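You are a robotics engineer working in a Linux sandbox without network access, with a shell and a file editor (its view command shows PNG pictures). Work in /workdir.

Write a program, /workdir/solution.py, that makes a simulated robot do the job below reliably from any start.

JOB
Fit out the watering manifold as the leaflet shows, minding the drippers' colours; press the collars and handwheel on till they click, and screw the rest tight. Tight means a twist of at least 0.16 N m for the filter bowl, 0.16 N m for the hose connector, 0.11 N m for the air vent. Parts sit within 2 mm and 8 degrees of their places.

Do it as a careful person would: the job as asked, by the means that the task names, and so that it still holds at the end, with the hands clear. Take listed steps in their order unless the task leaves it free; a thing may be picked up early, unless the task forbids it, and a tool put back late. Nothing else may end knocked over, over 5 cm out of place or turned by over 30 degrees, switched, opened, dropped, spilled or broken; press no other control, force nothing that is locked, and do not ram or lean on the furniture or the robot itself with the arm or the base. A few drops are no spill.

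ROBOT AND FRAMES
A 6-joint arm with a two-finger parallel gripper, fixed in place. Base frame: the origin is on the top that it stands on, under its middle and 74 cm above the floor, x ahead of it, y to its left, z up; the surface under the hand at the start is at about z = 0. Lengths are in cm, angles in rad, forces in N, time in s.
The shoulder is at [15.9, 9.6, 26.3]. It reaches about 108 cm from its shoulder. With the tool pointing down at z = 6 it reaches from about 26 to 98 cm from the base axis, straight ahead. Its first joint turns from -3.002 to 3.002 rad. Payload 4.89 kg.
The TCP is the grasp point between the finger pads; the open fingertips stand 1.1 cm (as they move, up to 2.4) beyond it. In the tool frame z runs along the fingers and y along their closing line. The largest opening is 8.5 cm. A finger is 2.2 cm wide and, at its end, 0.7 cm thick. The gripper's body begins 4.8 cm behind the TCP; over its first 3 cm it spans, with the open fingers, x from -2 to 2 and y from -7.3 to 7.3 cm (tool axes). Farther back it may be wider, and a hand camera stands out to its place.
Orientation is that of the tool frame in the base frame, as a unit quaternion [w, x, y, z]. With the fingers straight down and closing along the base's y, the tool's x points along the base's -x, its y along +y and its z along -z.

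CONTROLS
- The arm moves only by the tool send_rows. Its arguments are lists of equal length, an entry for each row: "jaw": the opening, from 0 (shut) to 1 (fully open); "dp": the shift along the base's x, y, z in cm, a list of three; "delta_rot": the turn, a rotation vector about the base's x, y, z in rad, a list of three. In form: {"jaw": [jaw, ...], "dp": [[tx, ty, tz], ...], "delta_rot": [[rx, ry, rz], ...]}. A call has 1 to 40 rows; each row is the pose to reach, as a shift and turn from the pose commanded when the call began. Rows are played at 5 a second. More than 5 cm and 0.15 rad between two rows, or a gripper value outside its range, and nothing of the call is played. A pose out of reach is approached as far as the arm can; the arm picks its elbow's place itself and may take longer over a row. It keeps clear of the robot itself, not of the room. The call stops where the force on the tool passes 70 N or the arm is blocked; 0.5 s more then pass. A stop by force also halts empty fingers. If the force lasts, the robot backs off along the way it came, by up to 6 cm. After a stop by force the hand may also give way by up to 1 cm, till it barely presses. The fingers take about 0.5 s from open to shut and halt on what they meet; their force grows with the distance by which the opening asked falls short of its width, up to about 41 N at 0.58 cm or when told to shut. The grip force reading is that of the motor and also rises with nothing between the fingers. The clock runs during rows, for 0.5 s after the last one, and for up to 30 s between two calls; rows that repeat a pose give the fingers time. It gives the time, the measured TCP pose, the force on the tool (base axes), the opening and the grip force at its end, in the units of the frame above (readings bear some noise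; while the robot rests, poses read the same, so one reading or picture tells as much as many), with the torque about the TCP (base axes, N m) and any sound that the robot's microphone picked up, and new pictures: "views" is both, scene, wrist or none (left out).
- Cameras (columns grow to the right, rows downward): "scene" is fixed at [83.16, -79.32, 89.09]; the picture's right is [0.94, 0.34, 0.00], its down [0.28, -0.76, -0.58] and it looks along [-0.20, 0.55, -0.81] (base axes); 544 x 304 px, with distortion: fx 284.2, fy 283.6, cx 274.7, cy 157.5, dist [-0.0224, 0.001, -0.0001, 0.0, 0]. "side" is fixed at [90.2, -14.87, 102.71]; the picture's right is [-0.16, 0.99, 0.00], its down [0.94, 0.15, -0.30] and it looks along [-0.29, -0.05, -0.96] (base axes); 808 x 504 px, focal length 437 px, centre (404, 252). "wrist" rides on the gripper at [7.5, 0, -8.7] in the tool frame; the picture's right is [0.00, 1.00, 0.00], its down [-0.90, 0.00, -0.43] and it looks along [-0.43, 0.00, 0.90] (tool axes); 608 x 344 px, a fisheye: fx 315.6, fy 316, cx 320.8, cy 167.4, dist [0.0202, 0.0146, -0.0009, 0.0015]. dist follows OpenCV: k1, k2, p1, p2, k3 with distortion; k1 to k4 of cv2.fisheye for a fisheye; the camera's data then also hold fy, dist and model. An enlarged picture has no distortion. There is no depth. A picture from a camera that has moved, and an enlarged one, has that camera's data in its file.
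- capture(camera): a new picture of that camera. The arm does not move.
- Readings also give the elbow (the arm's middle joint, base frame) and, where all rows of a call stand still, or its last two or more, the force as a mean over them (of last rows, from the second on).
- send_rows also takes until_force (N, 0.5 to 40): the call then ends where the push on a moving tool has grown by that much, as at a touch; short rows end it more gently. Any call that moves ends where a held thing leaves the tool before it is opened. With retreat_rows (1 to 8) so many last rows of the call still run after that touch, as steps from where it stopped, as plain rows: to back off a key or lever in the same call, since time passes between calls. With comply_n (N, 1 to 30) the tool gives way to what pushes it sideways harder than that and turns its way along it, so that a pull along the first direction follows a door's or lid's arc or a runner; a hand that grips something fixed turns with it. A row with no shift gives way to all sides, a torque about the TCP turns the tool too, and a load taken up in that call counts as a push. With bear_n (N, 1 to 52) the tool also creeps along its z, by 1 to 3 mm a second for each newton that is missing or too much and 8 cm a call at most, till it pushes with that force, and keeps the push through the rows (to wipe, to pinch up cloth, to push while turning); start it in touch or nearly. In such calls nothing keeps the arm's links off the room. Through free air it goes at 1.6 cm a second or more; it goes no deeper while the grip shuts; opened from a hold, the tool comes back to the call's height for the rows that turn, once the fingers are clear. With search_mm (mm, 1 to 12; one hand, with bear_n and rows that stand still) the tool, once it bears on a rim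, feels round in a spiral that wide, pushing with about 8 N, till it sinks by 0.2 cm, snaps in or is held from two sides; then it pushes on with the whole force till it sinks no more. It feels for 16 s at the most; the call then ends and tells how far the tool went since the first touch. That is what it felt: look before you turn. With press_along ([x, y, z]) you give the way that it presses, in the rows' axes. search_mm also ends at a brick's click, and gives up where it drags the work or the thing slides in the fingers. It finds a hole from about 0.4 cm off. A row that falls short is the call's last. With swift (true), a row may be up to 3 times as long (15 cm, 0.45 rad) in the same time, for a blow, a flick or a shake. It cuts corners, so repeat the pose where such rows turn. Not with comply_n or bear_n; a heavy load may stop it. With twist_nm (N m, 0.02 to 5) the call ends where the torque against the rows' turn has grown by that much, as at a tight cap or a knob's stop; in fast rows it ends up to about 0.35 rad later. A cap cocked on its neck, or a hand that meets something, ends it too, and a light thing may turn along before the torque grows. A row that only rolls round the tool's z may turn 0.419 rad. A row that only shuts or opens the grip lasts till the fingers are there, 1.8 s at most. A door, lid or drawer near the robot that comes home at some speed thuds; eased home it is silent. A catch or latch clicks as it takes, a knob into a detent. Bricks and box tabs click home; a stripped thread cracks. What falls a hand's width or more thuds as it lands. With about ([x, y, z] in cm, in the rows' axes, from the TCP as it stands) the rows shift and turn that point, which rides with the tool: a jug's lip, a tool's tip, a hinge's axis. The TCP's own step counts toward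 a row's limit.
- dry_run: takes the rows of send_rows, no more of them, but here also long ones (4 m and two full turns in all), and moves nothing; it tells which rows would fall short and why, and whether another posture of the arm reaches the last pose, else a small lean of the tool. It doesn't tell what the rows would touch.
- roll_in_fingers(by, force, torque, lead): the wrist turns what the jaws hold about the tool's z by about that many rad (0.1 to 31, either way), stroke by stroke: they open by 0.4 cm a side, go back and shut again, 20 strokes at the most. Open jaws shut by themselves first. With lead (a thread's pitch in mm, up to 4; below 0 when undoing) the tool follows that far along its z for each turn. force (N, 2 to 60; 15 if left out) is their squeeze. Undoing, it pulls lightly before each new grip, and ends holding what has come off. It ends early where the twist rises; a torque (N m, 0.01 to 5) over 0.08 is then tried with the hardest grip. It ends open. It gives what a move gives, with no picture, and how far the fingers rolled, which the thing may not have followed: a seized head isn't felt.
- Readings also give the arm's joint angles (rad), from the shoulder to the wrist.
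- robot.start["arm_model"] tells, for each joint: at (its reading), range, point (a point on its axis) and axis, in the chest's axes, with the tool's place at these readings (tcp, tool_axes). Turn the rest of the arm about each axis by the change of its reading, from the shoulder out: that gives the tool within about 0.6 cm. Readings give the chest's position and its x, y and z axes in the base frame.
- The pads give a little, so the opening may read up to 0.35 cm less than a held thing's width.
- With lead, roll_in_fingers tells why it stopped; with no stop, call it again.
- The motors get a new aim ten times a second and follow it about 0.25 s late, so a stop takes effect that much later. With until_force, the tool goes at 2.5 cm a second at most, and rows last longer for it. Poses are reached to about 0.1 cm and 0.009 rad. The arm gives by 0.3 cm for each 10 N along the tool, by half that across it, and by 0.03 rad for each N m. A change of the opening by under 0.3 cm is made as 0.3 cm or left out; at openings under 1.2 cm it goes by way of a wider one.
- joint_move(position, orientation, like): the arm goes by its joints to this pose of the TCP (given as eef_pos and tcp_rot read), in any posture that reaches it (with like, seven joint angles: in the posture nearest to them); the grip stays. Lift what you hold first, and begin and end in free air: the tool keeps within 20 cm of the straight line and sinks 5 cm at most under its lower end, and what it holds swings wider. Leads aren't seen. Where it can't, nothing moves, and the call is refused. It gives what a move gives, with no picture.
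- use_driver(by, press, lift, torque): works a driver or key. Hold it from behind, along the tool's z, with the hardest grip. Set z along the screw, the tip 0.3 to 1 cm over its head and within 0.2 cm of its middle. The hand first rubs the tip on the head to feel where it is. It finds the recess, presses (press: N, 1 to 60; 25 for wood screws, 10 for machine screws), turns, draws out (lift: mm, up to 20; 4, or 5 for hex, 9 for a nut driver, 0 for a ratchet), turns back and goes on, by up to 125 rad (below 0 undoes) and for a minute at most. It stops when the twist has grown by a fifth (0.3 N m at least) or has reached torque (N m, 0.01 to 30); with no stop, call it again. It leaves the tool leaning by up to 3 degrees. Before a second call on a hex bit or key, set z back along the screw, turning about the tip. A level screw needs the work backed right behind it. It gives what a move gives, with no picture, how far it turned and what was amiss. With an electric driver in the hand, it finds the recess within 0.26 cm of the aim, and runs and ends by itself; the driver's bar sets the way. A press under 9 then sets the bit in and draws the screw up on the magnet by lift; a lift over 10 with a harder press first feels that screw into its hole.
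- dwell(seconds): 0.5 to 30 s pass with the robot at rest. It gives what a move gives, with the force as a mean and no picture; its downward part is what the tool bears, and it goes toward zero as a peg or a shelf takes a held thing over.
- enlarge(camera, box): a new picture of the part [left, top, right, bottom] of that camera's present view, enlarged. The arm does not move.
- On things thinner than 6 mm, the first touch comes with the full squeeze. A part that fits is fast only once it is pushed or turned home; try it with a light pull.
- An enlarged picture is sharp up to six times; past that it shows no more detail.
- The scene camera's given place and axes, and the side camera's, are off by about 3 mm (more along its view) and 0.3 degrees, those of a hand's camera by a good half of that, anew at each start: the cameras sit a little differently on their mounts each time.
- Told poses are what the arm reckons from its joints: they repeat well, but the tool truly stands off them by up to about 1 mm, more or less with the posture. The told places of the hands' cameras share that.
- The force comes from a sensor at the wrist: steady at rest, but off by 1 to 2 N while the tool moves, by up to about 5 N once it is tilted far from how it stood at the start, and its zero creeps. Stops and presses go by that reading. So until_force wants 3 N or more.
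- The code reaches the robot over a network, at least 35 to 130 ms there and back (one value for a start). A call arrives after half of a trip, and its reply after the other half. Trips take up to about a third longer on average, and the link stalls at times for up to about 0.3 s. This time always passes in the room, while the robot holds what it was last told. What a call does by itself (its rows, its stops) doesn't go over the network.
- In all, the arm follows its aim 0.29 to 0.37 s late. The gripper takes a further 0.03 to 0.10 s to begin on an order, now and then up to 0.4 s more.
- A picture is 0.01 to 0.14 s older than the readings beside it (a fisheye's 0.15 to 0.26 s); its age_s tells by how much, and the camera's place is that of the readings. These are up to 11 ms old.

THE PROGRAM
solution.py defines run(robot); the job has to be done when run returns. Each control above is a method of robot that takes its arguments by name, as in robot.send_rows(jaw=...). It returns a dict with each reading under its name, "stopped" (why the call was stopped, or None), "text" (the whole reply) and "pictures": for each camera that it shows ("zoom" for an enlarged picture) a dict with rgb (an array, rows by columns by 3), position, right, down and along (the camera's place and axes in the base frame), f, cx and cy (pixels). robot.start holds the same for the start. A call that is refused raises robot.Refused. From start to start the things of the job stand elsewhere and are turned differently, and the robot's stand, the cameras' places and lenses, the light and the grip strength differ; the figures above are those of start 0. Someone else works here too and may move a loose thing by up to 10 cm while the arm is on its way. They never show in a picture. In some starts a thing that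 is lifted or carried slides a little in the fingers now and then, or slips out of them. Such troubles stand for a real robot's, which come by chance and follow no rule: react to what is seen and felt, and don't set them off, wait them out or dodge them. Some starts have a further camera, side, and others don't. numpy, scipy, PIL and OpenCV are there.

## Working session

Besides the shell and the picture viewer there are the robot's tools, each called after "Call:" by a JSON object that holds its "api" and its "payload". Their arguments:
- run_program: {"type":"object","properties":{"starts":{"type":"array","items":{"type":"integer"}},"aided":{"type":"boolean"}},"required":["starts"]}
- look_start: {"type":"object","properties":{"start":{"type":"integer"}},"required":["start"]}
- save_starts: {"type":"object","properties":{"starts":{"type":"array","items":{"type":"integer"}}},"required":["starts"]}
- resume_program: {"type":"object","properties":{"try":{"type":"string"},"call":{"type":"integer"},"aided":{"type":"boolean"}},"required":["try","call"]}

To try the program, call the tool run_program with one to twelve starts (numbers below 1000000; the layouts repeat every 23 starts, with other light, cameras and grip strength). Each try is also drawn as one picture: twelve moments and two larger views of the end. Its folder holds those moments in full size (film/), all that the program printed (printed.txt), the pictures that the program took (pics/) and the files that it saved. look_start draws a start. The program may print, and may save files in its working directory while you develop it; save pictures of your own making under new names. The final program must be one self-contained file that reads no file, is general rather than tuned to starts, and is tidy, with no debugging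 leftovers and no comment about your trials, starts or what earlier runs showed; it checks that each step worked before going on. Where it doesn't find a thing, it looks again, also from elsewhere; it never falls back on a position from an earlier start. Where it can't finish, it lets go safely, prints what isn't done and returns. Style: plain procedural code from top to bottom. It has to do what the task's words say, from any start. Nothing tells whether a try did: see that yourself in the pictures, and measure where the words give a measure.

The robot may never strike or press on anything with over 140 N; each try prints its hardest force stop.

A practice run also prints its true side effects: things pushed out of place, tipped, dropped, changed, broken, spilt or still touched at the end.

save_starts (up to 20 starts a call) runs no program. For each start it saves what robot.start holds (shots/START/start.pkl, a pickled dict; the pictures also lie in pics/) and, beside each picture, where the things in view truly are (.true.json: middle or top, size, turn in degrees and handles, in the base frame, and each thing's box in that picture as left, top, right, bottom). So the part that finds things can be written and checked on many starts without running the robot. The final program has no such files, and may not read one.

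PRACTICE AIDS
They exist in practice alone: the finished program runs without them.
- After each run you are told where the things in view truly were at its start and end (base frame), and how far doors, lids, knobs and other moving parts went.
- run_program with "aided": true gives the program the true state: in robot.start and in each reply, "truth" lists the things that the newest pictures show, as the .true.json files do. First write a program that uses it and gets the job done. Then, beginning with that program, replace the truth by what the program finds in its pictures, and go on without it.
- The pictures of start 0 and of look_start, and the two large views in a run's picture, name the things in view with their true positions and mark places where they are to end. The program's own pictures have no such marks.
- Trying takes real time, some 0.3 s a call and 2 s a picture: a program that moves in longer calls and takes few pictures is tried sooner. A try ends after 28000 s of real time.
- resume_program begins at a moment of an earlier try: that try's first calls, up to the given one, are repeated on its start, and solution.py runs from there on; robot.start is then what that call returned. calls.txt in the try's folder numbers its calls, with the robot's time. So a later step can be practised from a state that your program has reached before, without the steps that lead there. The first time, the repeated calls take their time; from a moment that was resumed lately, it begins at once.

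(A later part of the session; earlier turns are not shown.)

```bash
cd /workdir && cat src/e_job.py
```

```text
# ---------------------------------------------------------------------------------------------
# Getting to know the table

def yaw_of(pose):
    return np.arctan2(pose[0][1, 0], pose[0][0, 0])


def find_manifold(job):
    """Find the manifold and the leaflet behind it, from the fixed cameras and then from above."""
    views = [make_view(picture) for name, picture in job.robot.start['pictures'].items() if name != 'wrist']
    found = [spot_manifold(view, (45, 0), 60) + (view,) for view in views]
    pose, quality, view = max(found, key=lambda f: f[1])
    guesses = [pose[1]] * (quality > 0.3) + [(60 * np.cos(a), 60 * np.sin(a), 0) for a in (0, -0.6, 0.6, -1.2, 1.2)]
    for k, guess in enumerate(guesses):
        heading = yaw_of(pose) + np.pi / 2 if k == 0 and quality > 0.3 else np.arctan2(guess[1], guess[0])
        view = look_at(job, guess + 6 * yawed(heading)[:, 0], 50, heading, wrists=(1,))
        seen, fitness = spot_manifold(view, guess, 30)
        if fitness > 0.35:
            job.manifold = seen
            job.leaflet, fitness = spot_leaflet(view, seen)
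            log('found', seen[1], yaw_of(seen), job.leaflet[1], fitness)  #dbg
            return
    raise Setback('the manifold is nowhere to be seen')


def calibrate_camera(job):
    """Measure the manifold from all sides, which also tells how the camera sits on the hand."""
    views, yaw = [], yaw_of(job.manifold)
    for x, side in ((-4, 0.1), (-3, 1.1), (3, 2.0), (4, 3.0)):
        views.append(look_at(job, to_world(job.manifold, (x, 0, 4)), 24, yaw + side))
    job.manifold, change = calibrate(views, fit_manifold(views[1], job.manifold)[0], manifold_model())
    job.mount = job.mount + change
    log('calibrated', job.manifold[1], yaw_of(job.manifold), job.mount)  #dbg


def take_stock(job, view, middle, span):
    """Bring the list of loose parts up to date with what a view shows. Gives the parts seen."""
    hidden = large_obstacles(job) + [block(job.manifold, (-BOARD[0], -BOARD[1], 0), BOARD[:2] + (5,))]
    hidden += [pillar(compose(job.manifold, pose), radius_of(shape), height_of(shape)) for shape, pose in job.fitted]
    wood, found, seen = wood_tone(view), [], []
    for kind in KINDS:
        floor = RACK[0] * (KINDS[kind][0] == 'dripper')
        found += spot(view, kind, np.r_[middle[:2], floor], span, hidden, wood) if job.wanted[kind] else []
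    for part in sorted(found, key=lambda p: -p.merit):
        if not any(np.linalg.norm(part.pose[1] - other.pose[1]) < 2.2 for other in seen):
            seen.append(part)
    for old in job.loose:
        twins = [new for new in seen if np.linalg.norm(new.pose[1] - old.pose[1]) < 2.2]
        if twins and (twins[0].distance > old.distance + 8 or (twins[0].kind != old.kind and twins[0].merit < old.merit - 0.1)):
            seen[[new is twins[0] for new in seen].index(True)] = old
        old.replaced = bool(twins)
        if not twins and in_sight(view, old.pose[1][None])[0] and np.abs(old.pose[1] - middle)[:2].max() < span:
            old.merit -= 0.2
    known = sorted(seen + [old for old in job.loose if not old.replaced], key=lambda p: -p.merit)
    job.loose = [p for kind in KINDS for p in [p for p in known if p.kind == kind][:job.wanted[kind] + 1]]
    for part in seen:
        if part.shape == 'dripper' and all(np.linalg.norm(part.pose[1][:2] - hole) > 1.5 for hole in job.rack):
            job.rack.append(part.pose[1][:2])
        job.spots.append(part.pose[1][:2])
    return seen


def count_loose(job, kind):
    return sum(part.kind == kind for part in job.loose)


def survey(job, kinds):
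    """Look the table over, from ever more places, until all the wanted parts of these kinds are known."""
    around = [(26, 0), (-30, 2), (-30, -10), (-36, 16), (28, 14), (26, -14), (0, -16), (-45, 0), (0, 6), (42, 0)]
    places, job.lost = job.lost + [to_world(job.manifold, xy + (0,)) for xy in around], []
    for point in places:
        if all(count_loose(job, kind) >= job.wanted[kind] for kind in kinds):
            return
        try:
            take_stock(job, look_at(job, point, 42), point, 36)
        except Setback as setback:
            log('survey', point, setback)  #dbg
            continue


# ---------------------------------------------------------------------------------------------
# Taking a part

def grasps(part, tilts, count):
    """Ways to take a standing part: the hand's rotations, its TCP's places, and its tilts."""
    height, depth, width = GRIPS[part.shape]
    grip = to_world(part.pose, height * UP)
    headings, tilts = heading_grid(tilts, count)
    aside = np.clip(-1.2 * np.sin(tilts), -0.6, 0.6) * (depth < 0.6)
    floor = RACK[1] + 0.3 if part.pose[1][2] > 0.3 else 0
    depths = np.minimum(depth, (grip[2] - floor - 0.2 - (1.1 - np.abs(aside)) * np.abs(np.sin(tilts))) / np.cos(tilts))
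    rotations = hand_rotations(headings, tilts)
    return rotations, grip - spun(rotations, np.c_[aside, 0 * aside, tip_length(width) - depths]), tilts


def approach(job, part, wrists):
    """Bring the open hand over a part, upright if it can be. Gives the pose in which to take the part."""
    slanted = (.15, -.15, .3, -.3, .45, -.45, .6, -.6, .75, -.75, .9, -.9)
    for tilts, count, spare in (((0,), 24, 1.8), ((0,), 72, 1.1), (slanted, 36, 1.6), (slanted, 72, 1.0)):
        rotations, points, tilts = grasps(part, tilts, count)
        back = height_of(part.shape) - GRIPS[part.shape][0] + 3.5
        stops = points[:, None] - rotations[:, None, :, 2] * np.array([back, back / 2, 0])[:, None]
        opening, blocks = GRIPS[part.shape][2] + spare, obstacles(job, but=part)
        index = go_best(job, rotations, stops, 3 * np.abs(tilts), hand_balls(opening), blocks, 0.05, wrists)
        if index is not None:
            set_opening(job, opening)
            return rotations[index], points[index]
    raise Setback(f'there is no free way to the {part.kind}')


def find_again(job, part):
    """Look closely at the place of a part. Gives the part as it is now, or None if it is gone."""
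    view = look(job)
    job.loose = [p for p in job.loose if p is not part]
    take_stock(job, view, part.pose[1], 14)
    seen = [p for p in spot(view, part.kind, part.pose[1], 6, [], wood_tone(view), 0.75)
            if np.linalg.norm(p.pose[1] - part.pose[1]) < 2.2]
    log('  again', [round(p.merit, 2) for p in seen])  #dbg
    if not seen:
        job.lost.append(part.pose[1])
        return None
    seen = max(seen, key=lambda p: p.merit)
    job.loose = [p for p in job.loose if np.linalg.norm(p.pose[1] - seen.pose[1]) > 2.2] + [seen]
    return seen


def grip(job, part, pose):
    """Go down round a part, close the fingers and lift it a little."""
    back = pose[0][:, 2] * (pose[0][:, 2] @ (pose[1] - job.hand[1]))
    settle(job, (pose[0], pose[1] - back), 0.06)
    reply = shift(job, pose[1] - job.hand[1], 0.5, until_force=6)
    if reply['stopped'] and np.linalg.norm(pose[1] - job.hand[1]) > 0.3:
        shift(job, -back)
        raise Setback(f'the fingers have met something beside the {part.kind}')
    settle(job, pose, 0.06)
    width = GRIPS[part.shape][2]
    set_opening(job, SEAL_SQUEEZED if part.shape == 'filter seal' else 0)
    log('  gripped', part.kind, part.pose[1], 'gap', job.gap, job.squeeze, job.force, 'tilt', round(np.pi - lean_of(job.hand), 2), job.joints[4])  #dbg
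    job.loose = [p for p in job.loose if p is not part]
    if not max(width - 0.5, 0) * (job.opening == 0) < job.gap < width + 0.15 or job.squeeze < 1.5:
        set_opening(job, width + 1.8)
        shift(job, -back)
        job.lost.append(part.pose[1])
        raise Setback(f'the fingers have not closed on the {part.kind}')
    centred = part.pose[1] - job.hand[0][:, 1] * to_local(job.hand, part.pose[1])[1]
    job.held = Record(kind=part.kind, shape=part.shape, pose=relative(job.hand, (part.pose[0], centred)))
    shift(job, 2.2 * UP, 0.8)
    check_hold(job)


def held_pose(job):
    return compose(job.hand, job.held.pose)


def foot_height(job):
    return held_pose(job)[1][2]


def let_go(job):
    """Open the fingers and draw the hand back."""
    shape, job.held = job.held.shape, None
    set_opening(job, GRIPS[shape][2] + 0.9)
    shift(job, -(height_of(shape) - GRIPS[shape][0] + 3.5) * job.hand[0][:, 2], 1.0)


def in_hand_tilt(in_hand):
    """How far the hand has to be tilted for a part that it holds to stand upright."""
    return np.arctan2(-in_hand[0][0, 2], -in_hand[0][2, 2])


def upright_ways(in_hand, feet, yaw=0.0):
    """Ways to hold a part upright with its foot at each of these points: the hand's rotations and places."""
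    rotations = hand_rotations(np.linspace(-np.pi, np.pi, 24, endpoint=False) + yaw, in_hand_tilt(in_hand))
    return rotations, np.asarray(feet) - (rotations @ in_hand[1])[:, None]


def upright_grip(shape):
    height, depth, width = GRIPS[shape]
    return np.diag([-1.0, 1, -1]), UP * (tip_length(width) - depth + height)


def free_spots(job, shape):
    """Places where parts have stood, that are free now and easy to reach from above; the nearest first."""
    spots = np.unique(np.round(job.spots), axis=0) @ LEVEL[:2]
    room = np.min([distances(spots + z * UP, obstacles(job)) for z in (0.5, 8)], axis=0) - radius_of(shape)
    reach = np.linalg.norm(spots - JOINT_POINTS[0] * [1, 1, 0], axis=1)
    costs = (np.maximum(5 - room, 0) * 3 + np.maximum(np.abs(reach - 52) - 20, 0)
             + 0.03 * np.linalg.norm(spots - job.hand[1], axis=1))
    return spots[room > 1.5][np.argsort(costs[room > 1.5])]


def set_down(job):
    """Stand the held part on a free place, from where it can be taken better."""
    held = job.held
    for place in free_spots(job, held.shape)[:8]:
        rotations, stops = upright_ways(held.pose, [place + 2.5 * UP, place])
        index = go_best(job, rotations, stops, np.zeros(24), hand_balls(GRIPS[held.shape][2] + 0.9), obstacles(job), 0)
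        if index is not None:
            break
    else:
        raise Setback(f'there is no free place for the {held.kind}')
    settle(job, (rotations[index], stops[index, 0]), 0.1)
    shift(job, -3.5 * UP, 0.2, until_force=4)
    check_hold(job)
    pose = standing(held_pose(job)[1])
    log('  set down', held_pose(job)[1])  #dbg
    let_go(job)
    job.loose.append(Record(kind=held.kind, shape=held.shape, pose=pose, merit=2.0, distance=np.inf))


def seat_ways(job, shape, at, in_hand):
    """Ways to hold a part upright well above its seat, close above it, and on it."""
    home, _, _, over = SEATS[shape]
    feet = to_world(job.manifold, [at + (z,) for z in (max(over + 1.3, 10), over + 1.3, home)])
    return upright_ways(in_hand, feet, yaw_of(job.manifold))


def postures_for(job, shape, at):
    """The postures of the wrist in which a part can be fitted."""
    rotations, stops = seat_ways(job, shape, at, upright_grip(shape))
    balls, blocks = hand_balls(GRIPS[shape][2] + 0.9), obstacles(job)
    return {np.sign(joints[4]) for _, joints in ranked(job, rotations, stops, np.zeros(24), balls, blocks, 0)}


def fetch(job, kind, at):
    """Take a part of this kind so that it hangs upright under the hand."""
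    for _ in range(8):
        if job.held is not None:
            if lean_of(job.held.pose) > np.pi - 0.1:
                return
            set_down(job)
        survey(job, [kind] * (count_loose(job, kind) == 0))
        parts = sorted((p for p in job.loose if p.kind == kind), key=lambda p: -p.merit)[:job.wanted[kind]]
        if not parts:
            raise Setback(f'no {kind} is to be seen')
        part = min(parts, key=lambda p: abs(np.linalg.norm(p.pose[1]) - 50))
        pose = approach(job, part, postures_for(job, part.shape, at))
        seen = find_again(job, part)
        if seen is None or np.linalg.norm(seen.pose[1] - part.pose[1]) > 0.8:
            log('  moved', part.pose[1], seen and seen.pose[1])  #dbg
            continue
        grip(job, seen, (pose[0], pose[1] + seen.pose[1] - part.pose[1]))
    raise Setback(f'the {kind} cannot be taken upright')


# ---------------------------------------------------------------------------------------------
# Fitting a part

def manifold_behind_hand(job):
    """The manifold's model, with what is in the hand hiding some of it."""
    model = manifold_model(job.fitted, with_board=True)
    if job.held is not None:
        model.screens = [(job.held.shape, relative(job.manifold, held_pose(job)))]
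    return model


def check_manifold(job, view, at):
    """Measure the manifold anew, and search for it if it is no longer there."""
    before = to_world(job.manifold, at + (0,))
    pose, quality = fit(view, job.manifold, manifold_behind_hand(job), (.3, .3, 0, 0, 0, .01), pivot=at + (0,))
    if quality < 0.3:
        log('  manifold quality', quality)  #dbg
        found = [(pose, quality + 0.05), fit_manifold(view, job.manifold, job.fitted),
                 spot_manifold(view, job.manifold[1], 14, job.fitted)]
        pose, quality = max(found, key=lambda f: f[1])
    if quality < 0.2:
        view = look_at(job, job.manifold[1], 42)
        pose, quality = spot_manifold(view, job.manifold[1], 24, job.fitted)
        job.manifold = pose if quality > 0.25 else job.manifold
        raise Setback('the manifold is not where it was')
    job.manifold = pose
    if np.linalg.norm(to_world(pose, at + (0,)) - before) > 0.8:
        raise Setback('the manifold has moved')
    return quality  #dbg


def measure_held(job, close):
    """Measure how the part lies in the fingers, in case it has slid."""
    shape = job.held.shape
    if shape == 'filter seal':
        close.focal, close.gap = close.focal * [job.gap / GRIPS[shape][2], 1], GRIPS[shape][2]
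    middle, model, start = GRIPS[shape][0] * UP, make_model([(shape, standing((0, 0)))]), held_pose(job)
    start = job.hand[0] @ turn([0, in_hand_tilt(job.held.pose), 0]).T @ np.diag([-1.0, 1, -1]), start[1]
    kept = slide(close, start, model, (.25, .12, 0, 0, 0, 0))
    kept, quality = fit(close, kept, model, (.3, .1, .03, 0, .005, 0), (5, 3, 2, 2), middle)
    fits = [(kept, quality + 0.1)]
    if quality < 0.62:
        eye = to_local(kept, close.pose[1]) - middle
        for depth in (0, -0.4, -0.8, -1.3, 0.4):
            pose = nudged(kept, np.r_[eye * depth / eye[2] * [1, 0, 1], 0, 0, 0])
            pose = slide(close, pose, model, (.9, 0, 0, 0, .3, 0), middle)
            fits.append(fit(close, pose, model, (.3, .05, .4, 0, .15, 0), (7, 5, 3, 2, 2), middle))
    pose, quality = max(fits, key=lambda f: f[1])
    log('  held', job.held.pose[1], [(to_local(job.hand, p[1]).round(2).tolist(), round(float(in_hand_tilt(relative(job.hand, p))), 2), round(q, 2)) for p, q in (fits[0], max(fits[1:] or fits, key=lambda f: f[1]))], 'SLID' * (pose is not kept))  #dbg
    job.held.pose = relative(job.hand, pose)


def line_up(job, at):
    """Carry the held part to its seat and hold it upright just above that. Gives the seat's place."""
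    shape = job.held.shape
    rotations, stops = seat_ways(job, shape, at, job.held.pose)
    index = go_best(job, rotations, stops, np.zeros(24), hand_balls(GRIPS[shape][2] + 0.9), obstacles(job), 0)
    if index is None:
        raise Setback(f'there is no free way to the seat of the {job.held.kind}')
    if stops[index, 0, 2] > stops[index, 1, 2] + 1:
        check_manifold(job, look(job), at)
        shift(job, stops[index, 1] - job.hand[1], 0.8, until_force=8)
        check_hold(job)
    view = look(job)
    quality = check_manifold(job, view, at)
    close = look_closely(job, view, to_world(held_pose(job), 0.3 * height_of(shape) * UP), 2.5 + radius_of(shape))
    fine, fineness = fit(close, job.manifold, manifold_behind_hand(job), (.1, .1, 0, 0, 0, 0), (5, 3, 2))
    log('  seat', to_world(job.manifold, at + (0,)), round(quality, 2), fine[1] - job.manifold[1], round(fineness, 2))  #dbg
    seat = to_world(job.manifold, at + (0,)) + 0.5 * (fine[1] - job.manifold[1]) * (fineness > 0.2)
    measure_held(job, close)
    rotation = upright_ways(job.held.pose, [seat], yaw_of(job.manifold))[0][index]
    settle(job, (rotation, seat + (SEATS[shape][3] + 0.4) * UP - rotation @ job.held.pose[1]), 0.04)
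    check_hold(job)
    return seat


def tell(job, tag, reply):  #dbg
    extra = {k: v for k, v in reply.items() if k in ('fingers rolled', 'strokes')}  #dbg
    log('   ', tag, reply['time_s'], held_pose(job)[1] if job.held else job.hand[1], 'F', job.force, 'gap', job.gap, 'STOP' * bool(reply['stopped']), extra or '')  #dbg


def push(job, force, way=0.0):
    """Push down with this force, after a free way of at most that length, and ease off again."""
    more = max(force - max(job.force[2], 0), 4)
    reply = shift(job, -(max(way, 0) + 0.055 * more + 0.2) * UP, 0.15 if force < 12 else 0.1, until_force=more)
    tell(job, f'push {force}', reply)  #dbg
    if job.force[2] > 6:
        shift(job, 0.025 * job.force[2] * UP)
    check_hold(job)


def lower(job, seat):
    """Lower the held part until it rests on its seat, and feel for the way in if it stops on a rim."""
    home, rest, rim, over = SEATS[job.held.shape]
    if over > rim + 1:
        reply = shift(job, seat + (rim + 0.4) * UP - held_pose(job)[1], 0.3, until_force=9)
        tell(job, 'down', reply)  #dbg
        if not reply['stopped']:
            settle(job, (job.hand[0], job.hand[1] + seat + (rim + 0.35) * UP - held_pose(job)[1]), 0.06)
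    push(job, 10, foot_height(job) - rest)
    if foot_height(job) > rest + 0.22:
        reply = send(job, np.zeros((10, 3)), bear_n=12, search_mm=4, press_along=[0, 0, -1])
        tell(job, 'search', reply)  #dbg
        check_hold(job)
    if foot_height(job) > rest + 0.22:
        shift(job, (over + 1 - foot_height(job)) * UP, 0.5)
        check_hold(job)
        raise Setback(f'the {job.held.kind} does not go onto its seat')
    log('    off', ((held_pose(job)[1] - seat) @ job.hand[0])[:2])  #dbg


def screw(job):
    """Turn the part between the fingers until it is tight."""
    shape, rolled = job.held.shape, 0.0
    while rolled < 34:
        reply = note(job, job.robot.roll_in_fingers(by=24 if rolled == 0 else 6, force=20, lead=2,
                                                    torque=1.7 * TIGHT[shape]))
        tell(job, 'roll', reply)  #dbg
        rolled += max(reply['fingers rolled'], 1)
        if 'twist' in (reply['stopped'] or ''):
            return True
    return False


def press(job):
    """Press the held part home; a collar or the handwheel until it clicks."""
    snapping = job.held.shape in SNAPPING
    for force in (16, 24, 32) if snapping else (16, 26) if job.held.shape == 'filter seal' else (20,):
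        if not (snapping and 'snap' in job.heard):
            push(job, force)
    return not snapping or 'snap' in job.heard


def press_with_fingertips(job, shape, seat):
    """Press on a part's top, harder than it can be pushed in the grip."""
    set_opening(job, 1.7 if shape == 'collar' else 0.9)
    top = SEATS[shape][1] + height_of(shape)
    settle(job, (hand_rotations(yaw_of(job.hand) + np.pi, 0), seat + (top + 3 + tip_length(job.gap)) * UP), 0.06)
    push(job, 10, 3)
    push(job, 38)
    if 'snap' not in job.heard:
        send(job, np.zeros((8, 3)), bear_n=52)
    shift(job, 5 * UP, 0.8)
    set_opening(job, GRIPS[shape][2] + 0.9)
    return 'snap' in job.heard


def inspect(job, kind, at):
    """Look at a part that has been let go on its seat. Gives how far it stands above its home."""
    shape = KINDS[kind][0]
    view = look(job)
    check_manifold(job, view, at)
    pose = compose(job.manifold, standing(at, SEATS[shape][0]))
    close = look_closely(job, view, to_world(pose, height_of(shape) / 2 * UP), 2 + radius_of(shape))
    screens = [(s, relative(pose, compose(job.manifold, p))) for s, p in job.fitted if shape == s == 'collar']
    model = make_model([(shape, standing((0, 0)))], screens)
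    found = slide(close, pose, model, (0, 0, 1.0, 0, 0, 0))
    found, quality = fit(close, found, model, (.03, .03, .3, 0, 0, 0), (5, 3, 2, 2))
    log('  inspect', found[1] - pose[1], round(quality, 2), round(coverage(view, likeness(view, kind, wood_tone(view)), shape, pose), 2))  #dbg
    return found[1][2] - pose[1][2] if quality > 0.2 else np.inf


def fit_part(job, kind, at):
    shape = KINDS[kind][0]
    fetch(job, kind, at)
    seat = line_up(job, at)
    job.heard = ''
    lower(job, seat)
    fast = screw(job) if shape in TIGHT else press(job)
    let_go(job)
    if not fast and shape in SNAPPING:
        fast = press_with_fingertips(job, shape, seat)
    job.wanted[kind] -= 1
    job.fitted.append((shape, standing(at, SEATS[shape][0])))
    height = inspect(job, kind, at)
    if not fast or abs(height) > 0.3: print('DOUBT', kind, fast, height)  #dbg


def new_job(robot):
    job = Record(robot=robot, opening=FULL_OPENING, mount=np.zeros(6), manifold=None, leaflet=None, rack=[], loose=[],
                 fitted=[], lost=[], spots=[], held=None, heard='', wanted={kind: KINDS[kind][1] for kind in KINDS})
    note(job, robot.start)
    return job


def run(robot):
    robot = Counted(robot)  #dbg
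    job = new_job(robot)
    if not restore(job):  #dbg
        find_manifold(job)
        calibrate_camera(job)
        survey(job, KINDS)
    while len(job.fitted) < len(STEPS):
        kind, at = STEPS[len(job.fitted)]
        for attempt in range(3):
            checkpoint(job, kind)  #dbg
            try:
                fit_part(job, kind, at)
                break
            except Setback as setback:
                print('SETBACK', len(job.fitted), setback, robot.calls)
                log('SETBACK', setback)  #dbg
                if STEPS[len(job.fitted) % 18] != (kind, at): break  #dbg
        else:
            return
    print('all done')
```

```bash
cd /workdir && cat src/d_arm.py src/f_dbg.py
```

```text
# ---------------------------------------------------------------------------------------------
# The arm's kinematics and the room that it needs

def turns(axis, angles):
    cross, angles = np.cross(LEVEL, axis), np.asarray(angles, float)[..., None, None]
    return LEVEL + np.sin(angles) * cross + (1 - np.cos(angles)) * cross @ cross


def spun(rotations, vectors):
    return (rotations @ np.asarray(vectors, float)[..., None])[..., 0]


def hand_rotations(headings, tilts):
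    """The hand pointing down with its camera looking along the heading, then tilted that way."""
    return turns(UP, headings) @ turns([0, -1, 0], tilts) @ np.diag([-1.0, 1, -1])


def heading_grid(tilts, count=24):
    """All pairs of these tilts and of evenly spread headings."""
    return (a.ravel() for a in np.meshgrid(np.linspace(-np.pi, np.pi, count, endpoint=False), tilts))


def link_poses(joints):
    """How each link has moved from its place at zero, and last the hand's pose."""
    rotation, origin, poses = LEVEL, np.zeros(3), []
    for k, (axis, point) in enumerate(zip(JOINT_AXES, JOINT_POINTS)):
        step = turns(axis, joints[..., k])
        origin = origin + spun(rotation, point - step @ point)
        rotation = rotation @ step
        poses.append((rotation, origin))
    return poses + [(rotation @ TOOL_AT_ZERO[0], origin + rotation @ TOOL_AT_ZERO[1])]


def joints_for(rotations, points, wrist):
    """Joint angles for poses of the hand, NaN where out of reach. wrist is 1, or -1 for the flipped
    posture that reaches closer to the base."""
    centre = points - 24.2 * rotations[..., 2] - JOINT_POINTS[0]
    with np.errstate(invalid='ignore', divide='ignore'):
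        base = np.arctan2(centre[..., 1], centre[..., 0]) - np.arcsin(13.4 / np.hypot(centre[..., 0], centre[..., 1]))
        centre, rotations = spun(turns(UP, -base), centre), turns(UP, -base) @ rotations
        swing = wrist * np.arccos(rotations[..., 1, 2])
        pitch = np.arctan2(-rotations[..., 0, 2], -rotations[..., 2, 2]) + np.pi * (wrist < 0)
        out, high = centre[..., 0] - 10 * np.cos(pitch), centre[..., 2] + 10 * np.sin(pitch)
        elbow = np.arccos((out ** 2 + high ** 2 - 42.5 ** 2 - 39.2 ** 2) / (2 * 42.5 * 39.2))
        shoulder = np.arctan2(out, high) - np.arctan2(39.2 * np.sin(elbow), 42.5 + 39.2 * np.cos(elbow))
        rest = turns([1, 0, 0], swing) @ turns([0, -1, 0], pitch) @ rotations @ TOOL_AT_ZERO[0].T
        joints = np.stack([wrap(base), shoulder, elbow, shoulder + elbow - pitch, swing,
                           np.arctan2(rest[..., 0, 2], rest[..., 0, 0])], -1)
    within = ((joints > JOINT_LIMITS[0]) & (joints < JOINT_LIMITS[1])).all(-1, keepdims=True)
    return np.where(within, joints, np.nan)


def beads(start, end, radius, count):
    """A row of balls, each as x, y, z and radius."""
    return np.c_[np.linspace(start, end, count), np.full(count, radius)]


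def hand_balls(gap):
    """Balls that enclose the fingers, the gripper's body and the camera, in the tool frame."""
    inner, tip = gap / 2, tip_length(gap)
    finger = [beads((-1.1, inner + y, tip - z), (1.1, inner + y, tip - z), 0, 3)
              for y, z in ((0, 0), (.7, 0), (.75, 2), (0, 3.8))]
    finger += [beads((0, inner + .65, tip - 1.6), (0, inner + .9, tip - 3.4), .75, 2),
               beads((-.7, inner + 2.1, tip - 5), (.7, inner + 2.1, tip - 5), 1.3, 2),
               beads((0, 4.6 + gap / 9, -8.2), (0, 2, -7), 2.3, 2)]
    finger = np.vstack(finger)
    return np.vstack([finger, finger * [1, -1, 1, 1], beads((0, 0, -11), (0, 0, -19), 4.6, 3),
                      beads((-4.3, -1, -10.5), (-4.3, 1, -10.5), 2.3, 2), beads((7.9, 0, -10.4), (5, 0, -12), 3, 2)])


def part_balls(shape, pose):
    height, radius = height_of(shape), radius_of(shape)
    ends = to_world(pose, [(0, 0, min(radius, height) / 2), (0, 0, height - min(radius, height) / 2)])
    return beads(*ends, 1.12 * radius, 3)


def block(pose, low, high, radius=0.0):
    """An obstacle: a box in this frame, widened in x and y by a radius."""
    low, high = np.array(low, float), np.array(high, float)
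    return pose[0], to_world(pose, (low + high) / 2), (high - low) / 2, radius


def pillar(pose, radius, height):
    return block(pose, (0, 0, 0), (0, 0, height), radius)


def envelope(shape):
    """A few cylinders, as radius and height, that together enclose a solid."""
    steps = []
    for r, z in SHAPES[shape][0][::-1]:
        if steps and r < steps[-1][0] + 0.22:
            steps[-1][0] = max(steps[-1][0], r)
        else:
            steps.append([r, z])
    return steps


def distances(points, blocks):
    """How far each point is from the nearest of these obstacles."""
    nearest = np.full(points.shape[:-1], np.inf)
    for rotation, middle, half, radius in blocks:
        out = np.abs((points - middle) @ rotation) - half
        side = np.linalg.norm(np.maximum(out[..., :2], 0), axis=-1) + np.minimum(out[..., :2].max(-1), 0) - radius
        nearest = np.minimum(nearest, np.where((side > 0) & (out[..., 2] > 0), np.hypot(side, out[..., 2]),
                                               np.maximum(side, out[..., 2])))
    return nearest


def large_obstacles(job):
    """The robot's own stand and the leaflet, each with some room to spare."""
    base = standing((0, 0))
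    blocks = [block(base, (-12, -21.5, 7), (15.5, 13.5, 11.2), 0.5), pillar(standing((0, -2)), 11.5, 8),
              pillar(standing((6, 0)), 8.5, 34), pillar(standing((-8.5, -16.7)), 3.5, 120)]
    if job.leaflet is not None:
        sheet = compose(job.leaflet, (turn([-LEAFLET[2], 0, 0]), LEAFLET[3] * UP))
        blocks.append(block(sheet, (-LEAFLET[0], 0, -1), (LEAFLET[0], 18, LEAFLET[1] + 0.5), 0.5))
    return blocks


def obstacles(job, but=None):
    """Everything that is known to stand on the table, but for one loose part."""
    blocks = large_obstacles(job) + [pillar(standing(xy), RACK[2], RACK[1]) for xy in job.rack]
    solids = [(part.shape, part.pose) for part in job.loose if part is not but]
    blocks += [pillar(pose, radius_of(shape), height_of(shape)) for shape, pose in solids]
    if job.manifold is not None:
        blocks.append(block(job.manifold, (-BOARD[0], -BOARD[1], 0), BOARD))
        for low, high in (((-11.8, -3.4), (11.8, -3.4)), ((-11.8, 4), (11.8, 4)), ((10.5, -3.4), (10.5, 4))):
            blocks.append(block(job.manifold, low + (0,), high + (3.4,), 1.3))
        for shape, pose in manifold_model(job.fitted).solids:
            blocks += [pillar(compose(job.manifold, pose), *step) for step in envelope(shape)]
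    return blocks


def clearance(joints, balls, blocks):
    """The least distance from the arm and the hand's balls to the obstacles and to the upper arm."""
    links = link_poses(joints)

    def placed(link, group):
        return group[:, :3] @ np.swapaxes(links[link][0], -1, -2) + links[link][1][..., None, :]
    groups = [(6, balls), (2, beads((6, 1, 68.8), (6, 15.8, 68.8), 6, 4)), (2, beads((6, .7, 74), (6, .7, 104), 5, 6)),
              (3, beads((6, -1.3, 108), (6, 12.7, 108), 5, 4)), (4, beads((5, 13.4, 108), (17, 13.4, 108), 5, 3)),
              (4, beads((16, 11.4, 108), (16, 15.4, 108), 5, 2))]
    points = np.concatenate([placed(*group) for group in groups], -2)
    radii = np.concatenate([group[:, 3] for _, group in groups])
    room = np.minimum(distances(points, blocks), points[..., 2]) - radii
    upper = np.vstack([beads((6, 13.8, 26.3), (6, 13.8, 68.8), 7.2, 9), beads((6, 4, 26.3), (6, 15.8, 26.3), 7.8, 3)])
    apart = np.linalg.norm(points[..., None, :] - placed(1, upper)[..., None, :, :], axis=-1) - upper[:, 3]
    inner = np.arange(len(radii)) < len(balls)
    return np.minimum(room.min(-1), (apart.min(-1) - radii)[..., inner].min(-1))


def carried_balls(job):
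    balls = hand_balls(job.gap)
    return balls if job.held is None else np.vstack([balls, part_balls(job.held.shape, job.held.pose)])


def ranked(job, rotations, stops, costs, balls, blocks, margin, wrists=(1, -1)):
    """The best of many ways to hold the hand: each is a rotation and a few points that it must reach.
    Gives the index of each and its joint angles at the first point. wrists are the preferred postures."""
    options = []
    for wrist in (1, -1):
        joints = joints_for(np.repeat(rotations[:, None], stops.shape[1], 1), stops, wrist)
        index = np.flatnonzero(np.isfinite(joints).all((1, 2)) & np.isfinite(costs))
        room = clearance(joints[index], balls, blocks).min(1)
        first = joints[index, 0]
        total = (costs[index] + 0.12 * np.abs(first - job.joints).sum(1) + 2.5 * (wrist * job.joints[4] < 0)
                 + 6 * (wrist not in wrists) + 1.5 * np.maximum(margin + 0.8 - room, 0))
        options += [(c, k, q) for c, k, q, r in zip(total, index, first, room) if r > margin]
    return [option[1:] for option in sorted(options, key=lambda option: option[0])]


def between(start, end, step=0.06):
    return np.linspace(start, end, 2 + int(np.abs(end - start).max() / step))


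def rise(joints, height):
    """The joint angles along a straight lift of the hand."""
    rotation, point = link_poses(joints)[-1]
    lifts = np.linspace(0, height, 1 + int(np.ceil(height / 1.5)))
    path = joints_for(np.tile(rotation, (len(lifts), 1, 1)), point + lifts[:, None] * UP, np.sign(joints[4]))
    path[0] = joints
    return path


def stations(joints, heights, radii):
    """Joint angles with the hand upright above the table, with the base turned about as in joints."""
    found = []
    for swivel in (0, -0.4, 0.4, -0.9, 0.9):
        for height in heights:
            for radius in radii:
                point = JOINT_POINTS[0] * [1, 1, 0] + yawed(joints[0] + swivel) @ [radius, 13.4, height]
                station = joints_for(hand_rotations(joints[0] + swivel + np.pi / 2, 0), point, np.sign(joints[4]))
                found.append(np.r_[station[:5], joints[5]])
    return [station for station in found if np.isfinite(station).all()]


def route(start, goal, balls, blocks):
    """A free path of joint angles: up, across and down again, by way of a station if need be."""
    def ends(joints):
        least = min(clearance(joints, balls, blocks) - 0.15, 1.0)
        paths = [rise(joints, height) for height in (0, 2, 4, 7, 10, 14, 19, 25)]
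        paths = [path for path in paths if np.isfinite(path).all()]
        rooms = [clearance(path, balls, blocks) for path in paths]
        return [(path, room[-1]) for path, room in zip(paths, rooms) if room.min() > least]

    def free(a, b, margin):
        return clearance(between(a, b, 0.03), balls, blocks).min() > margin
    ups, downs = ends(start), ends(goal)
    for margin in (2.0, 0.6):
        tops, feet = ([path for path, room in paths if room > margin] for paths in (ups, downs))
        for up, down in sorted(((a, b) for a in tops for b in feet), key=lambda p: len(p[0]) + len(p[1])):
            if free(up[-1], down[-1], margin):
                return np.vstack([up, between(up[-1], down[-1]), down[::-1]])
        for via in [s for q in (start, goal, (start + goal) / 2) for s in stations(q, (22, 36), (32, 48))]:
            up = next((path for path in tops if free(path[-1], via, margin)), None)
            down = up is not None and next((path for path in feet if free(via, path[-1], margin)), False)
            if down is not False:
                return np.vstack([up, between(up[-1], via), between(via, down[-1]), down[::-1]])
    return None


# ---------------------------------------------------------------------------------------------
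# Moving

def note(job, reply):
    """Keep the readings of a reply."""
    quaternion = unit(np.array(reply['tcp_rot'], float))
    cross = np.cross(LEVEL, quaternion[1:])
    job.hand = (LEVEL + 2 * quaternion[0] * cross + 2 * cross @ cross, np.array(reply['eef_pos'], float))
    job.joints = np.delete(reply['joint angles'], 2)
    job.gap, job.squeeze = reply['finger_gap'], reply['gripper_force']
    job.heard += str(reply.get('heard') or '')
    if reply.get('heard'): log('      heard', reply['heard'], reply['time_s'])  #dbg
    if reply.get('stopped') and 'by as much as' not in reply['stopped'] and 'twist at' not in reply['stopped']: log('      stopped', reply['stopped'], reply['time_s'], job.hand[1])  #dbg
    job.force = np.array(reply.get('mean force') or reply['wrist_force'], float)
    return reply


def send(job, shifts, rotations=None, **options):
    """Play rows of shifts and turns from the present pose, with the opening last asked."""
    rotations = np.zeros((len(shifts), 3)) if rotations is None else rotations
    return note(job, job.robot.send_rows(jaw=[job.opening / FULL_OPENING] * len(shifts),
                                         dp=np.asarray(shifts, float).tolist(),
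                                         delta_rot=np.asarray(rotations, float).tolist(), **options))


def shift(job, by, step=2.0, rest=1, **options):
    """Move the hand in a straight line, by at most step in each row, and rest there for some rows."""
    count = max(1, int(np.ceil(np.linalg.norm(by) / step)))
    return send(job, np.minimum(np.arange(1, count + rest + 1) / count, 1)[:, None] * by, **options)


def set_opening(job, opening):
    job.opening = min(opening, FULL_OPENING)
    return shift(job, np.zeros(3), rest=2)


def settle(job, pose, tolerance=0.03):
    """Bring the hand to a pose that is close by, and correct it until it is there."""
    for _ in range(5):
        by, rotation = pose[1] - job.hand[1], turn_vector(pose[0] @ job.hand[0].T)
        if np.linalg.norm(by) < tolerance and np.linalg.norm(rotation) < 0.2 * tolerance:
            return
        count = int(max(np.linalg.norm(by) / 2, np.linalg.norm(rotation) / 0.1)) + 1
        shares = np.minimum(np.arange(1, count + 2) / count, 1)[:, None]
        if send(job, shares * by, shares * rotation)['stopped']:
            break
    if np.linalg.norm(pose[1] - job.hand[1]) > tolerance + 0.2:
        raise Setback('the hand does not get to its place')


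def rows_along(path):
    """The hand's poses along a path of joint angles, as far apart as a row may be."""
    rotations, points = link_poses(np.vstack([between(a, b, 0.008) for a, b in zip(path, path[1:])]))[-1]
    cosines = (np.einsum('nij,nij->n', rotations[1:], rotations[:-1]) - 1) / 2
    lengths = np.maximum(np.linalg.norm(np.diff(points, axis=0), axis=1) / 3.6, np.arccos(np.minimum(cosines, 1)) / 0.125)
    covered = np.r_[0, np.cumsum(lengths)]
    marks = np.linspace(0, covered[-1], 2 + int(covered[-1]))[1:]
    return [(rotations[k], points[k]) for k in np.searchsorted(covered, marks - 1e-9)]


def turns_from_hand(job, poses):
    """The turns from the hand's present pose to these poses, as rotation vectors without jumps."""
    vectors = [np.zeros(3)]
    for rotation, _ in poses:
        vector = turn_vector(rotation @ job.hand[0].T)
        vectors.append(min(vector, vector - 2 * np.pi * unit(vector), key=lambda v: np.linalg.norm(v - vectors[-1])))
    return np.array(vectors[1:])


def in_reach(job, poses):
    """Whether the robot itself finds that it can pass through these poses."""
    poses = [poses[k] for k in np.unique(np.linspace(0, len(poses) - 1, 40).round().astype(int))]
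    try:
        reply = job.robot.dry_run(jaw=[job.opening / FULL_OPENING] * len(poses),
                                  dp=[(point - job.hand[1]).tolist() for _, point in poses],
                                  delta_rot=turns_from_hand(job, poses).tolist())
    except job.robot.Refused as refusal:
        log('dry refused', refusal)  #dbg
        return False
    if 'fall short' in reply['text']: log('dry', job.joints, poses[-1][1], len(poses), reply['text'][-330:])  #dbg
    return 'fall short' not in reply['text']


def check_hold(job):
    if job.held is not None and (job.gap < 0.4 * GRIPS[job.held.shape][2] or job.squeeze < 1.5):
        part, job.held = job.held, None
        job.lost.append(job.hand[1] * [1, 1, 0])
        raise Setback(f'the {part.kind} has left the fingers')


def follow(job, poses):
    poses = poses + poses[-1:]
    while poses:
        rotations = turns_from_hand(job, poses[:40])
        count = np.argmax(np.r_[np.linalg.norm(rotations, axis=1) > 2.8, True])
        reply = send(job, [point - job.hand[1] for _, point in poses[:count]], rotations[:count])
        check_hold(job)
        if reply['stopped'] or np.linalg.norm(job.hand[1] - poses[count - 1][1]) > 1.2:
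            raise Setback(f"the arm has stopped on its way: {reply['stopped']}")
        poses = poses[count:]


def travel(job, goal, onward=()):
    """Go to these joint angles along a free path, if there is one and if the poses that are to follow
    are in reach too. Tells whether the arm went."""
    if goal[4] * job.joints[4] < 0:
        flip_wrist(job)
    path = route(job.joints, goal, carried_balls(job), obstacles(job))
    if path is None or not in_reach(job, rows_along(path) + list(onward)):
        return False
    follow(job, rows_along(path))
    return True


def flip_wrist(job):
    """Change between the two postures of the wrist, high above the table."""
    balls, blocks, wrist = carried_balls(job), obstacles(job), np.sign(job.joints[4])
    for start in stations(job.joints * [1, 1, 1, 1, 1, 0], (25, 22), (30, 36)):
        rotation, point = link_poses(start)[-1]
        end = np.r_[joints_for(hand_rotations(start[0] + np.pi / 2, 0), point, -wrist)[:5], 0]
        shares = np.linspace(0, 1, 41)[:, None]
        path = start + shares * (end - start) - 0.25 * np.sin(np.pi * shares) * [0, 1, 0, 0, 0, 0]
        if not np.isfinite(end).all() or clearance(path, balls, blocks).min() < 2 or not travel(job, start):
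            continue
        for joints in path[[12, 20, 28, 40]]:
            rotation, point = link_poses(joints)[-1]
            half = turn_vector(rotation) / 2
            quaternion = np.r_[np.cos(np.linalg.norm(half)), np.sin(np.linalg.norm(half)) * unit(half)]
            note(job, job.robot.joint_move(position=point.tolist(), orientation=quaternion.tolist(),
                                           like=np.insert(joints, 2, 0).tolist()))
            check_hold(job)
        if job.joints[4] * wrist < 0:
            return
    raise Setback('the wrist cannot change its posture')


def go_best(job, rotations, stops, costs, balls, blocks, margin, wrists=(1, -1)):
    """Travel to the first point of the best way that proves feasible. Gives its index, or None."""
    for index, joints in ranked(job, rotations, stops, costs, balls, blocks, margin, wrists)[:25]:
        if travel(job, joints, [(rotations[index], point) for point in stops[index, 1:]]):
            return index
    return None


# ---------------------------------------------------------------------------------------------
# Looking

def look(job):
    """A new view of the hand's camera."""
    reply = job.robot.capture(camera='wrist')
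    view = make_view(reply['pictures']['wrist'], job.hand, job.gap)
    remount(view, job.mount)
    return view


def look_closely(job, view, point, radius):
    """An enlarged view of what lies within a radius of this point."""
    half = np.clip(radius * pixels_per_cm(view, point), 50, 165)
    middle = np.clip(project(view, point), half, np.array(view.size) - half)
    reply = job.robot.enlarge(camera='wrist', box=np.r_[middle - half, middle + half].astype(int).tolist())
    close = make_view(reply['pictures']['zoom'], job.hand, job.gap)
    remount(close, job.mount)
    return close


def look_at(job, point, distance, heading=None, wrists=(1, -1)):
    """Take the camera to where it sees this point from that far, along the heading if it can."""
    headings, tilts = heading_grid((0, 0.25, -0.25, 0.5, -0.5))
    rotations = hand_rotations(headings, tilts)
    eyes = point - distance * rotations @ unit(np.array([-0.36, 0, 1]))
    costs = 2.5 * np.abs(tilts) + (0 if heading is None else 1.5 * np.abs(wrap(headings - heading)))
    sight = np.linspace(eyes, np.tile(point, (len(eyes), 1)), 20)[:-2]
    costs += 5 * (distances(sight, large_obstacles(job)).min(0) < 0.5)
    stops = (eyes - rotations @ CAMERA_AT)[:, None]
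    if go_best(job, rotations, stops, costs, carried_balls(job), obstacles(job), 2, wrists) is None:
        raise Setback('the camera cannot get to its place')
    return look(job)
import base64, pickle  #dbg
STATE = None  #dbg
class Counted:  #dbg
    def __init__(self, robot): self.__dict__.update(inner=robot, calls=0, start=robot.start, Refused=robot.Refused, clock=robot.start.get('time_s', 0))  #dbg
    def __getattr__(self, name):  #dbg
        def call(**k):  #dbg
            self.calls += 1  #dbg
            r = getattr(self.inner, name)(**k)  #dbg
            self.clock = r.get('time_s') or self.clock  #dbg
            return r  #dbg
        return call  #dbg
def checkpoint(job, tag):  #dbg
    log('==', len(job.fitted), tag, 'call', job.robot.calls, 't', job.robot.clock)  #dbg
    pickle.dump({**{k: v for k, v in vars(job).items() if k != 'robot'}, 'calls': job.robot.calls}, open(f'state_{job.robot.calls}.pkl', 'wb'))  #dbg
def restore(job):  #dbg
    if STATE is None: return False  #dbg
    state = pickle.loads(base64.b64decode(STATE))  #dbg
    job.robot.calls = state.pop('calls')  #dbg
    vars(job).update(state)  #dbg
    return True  #dbg
```

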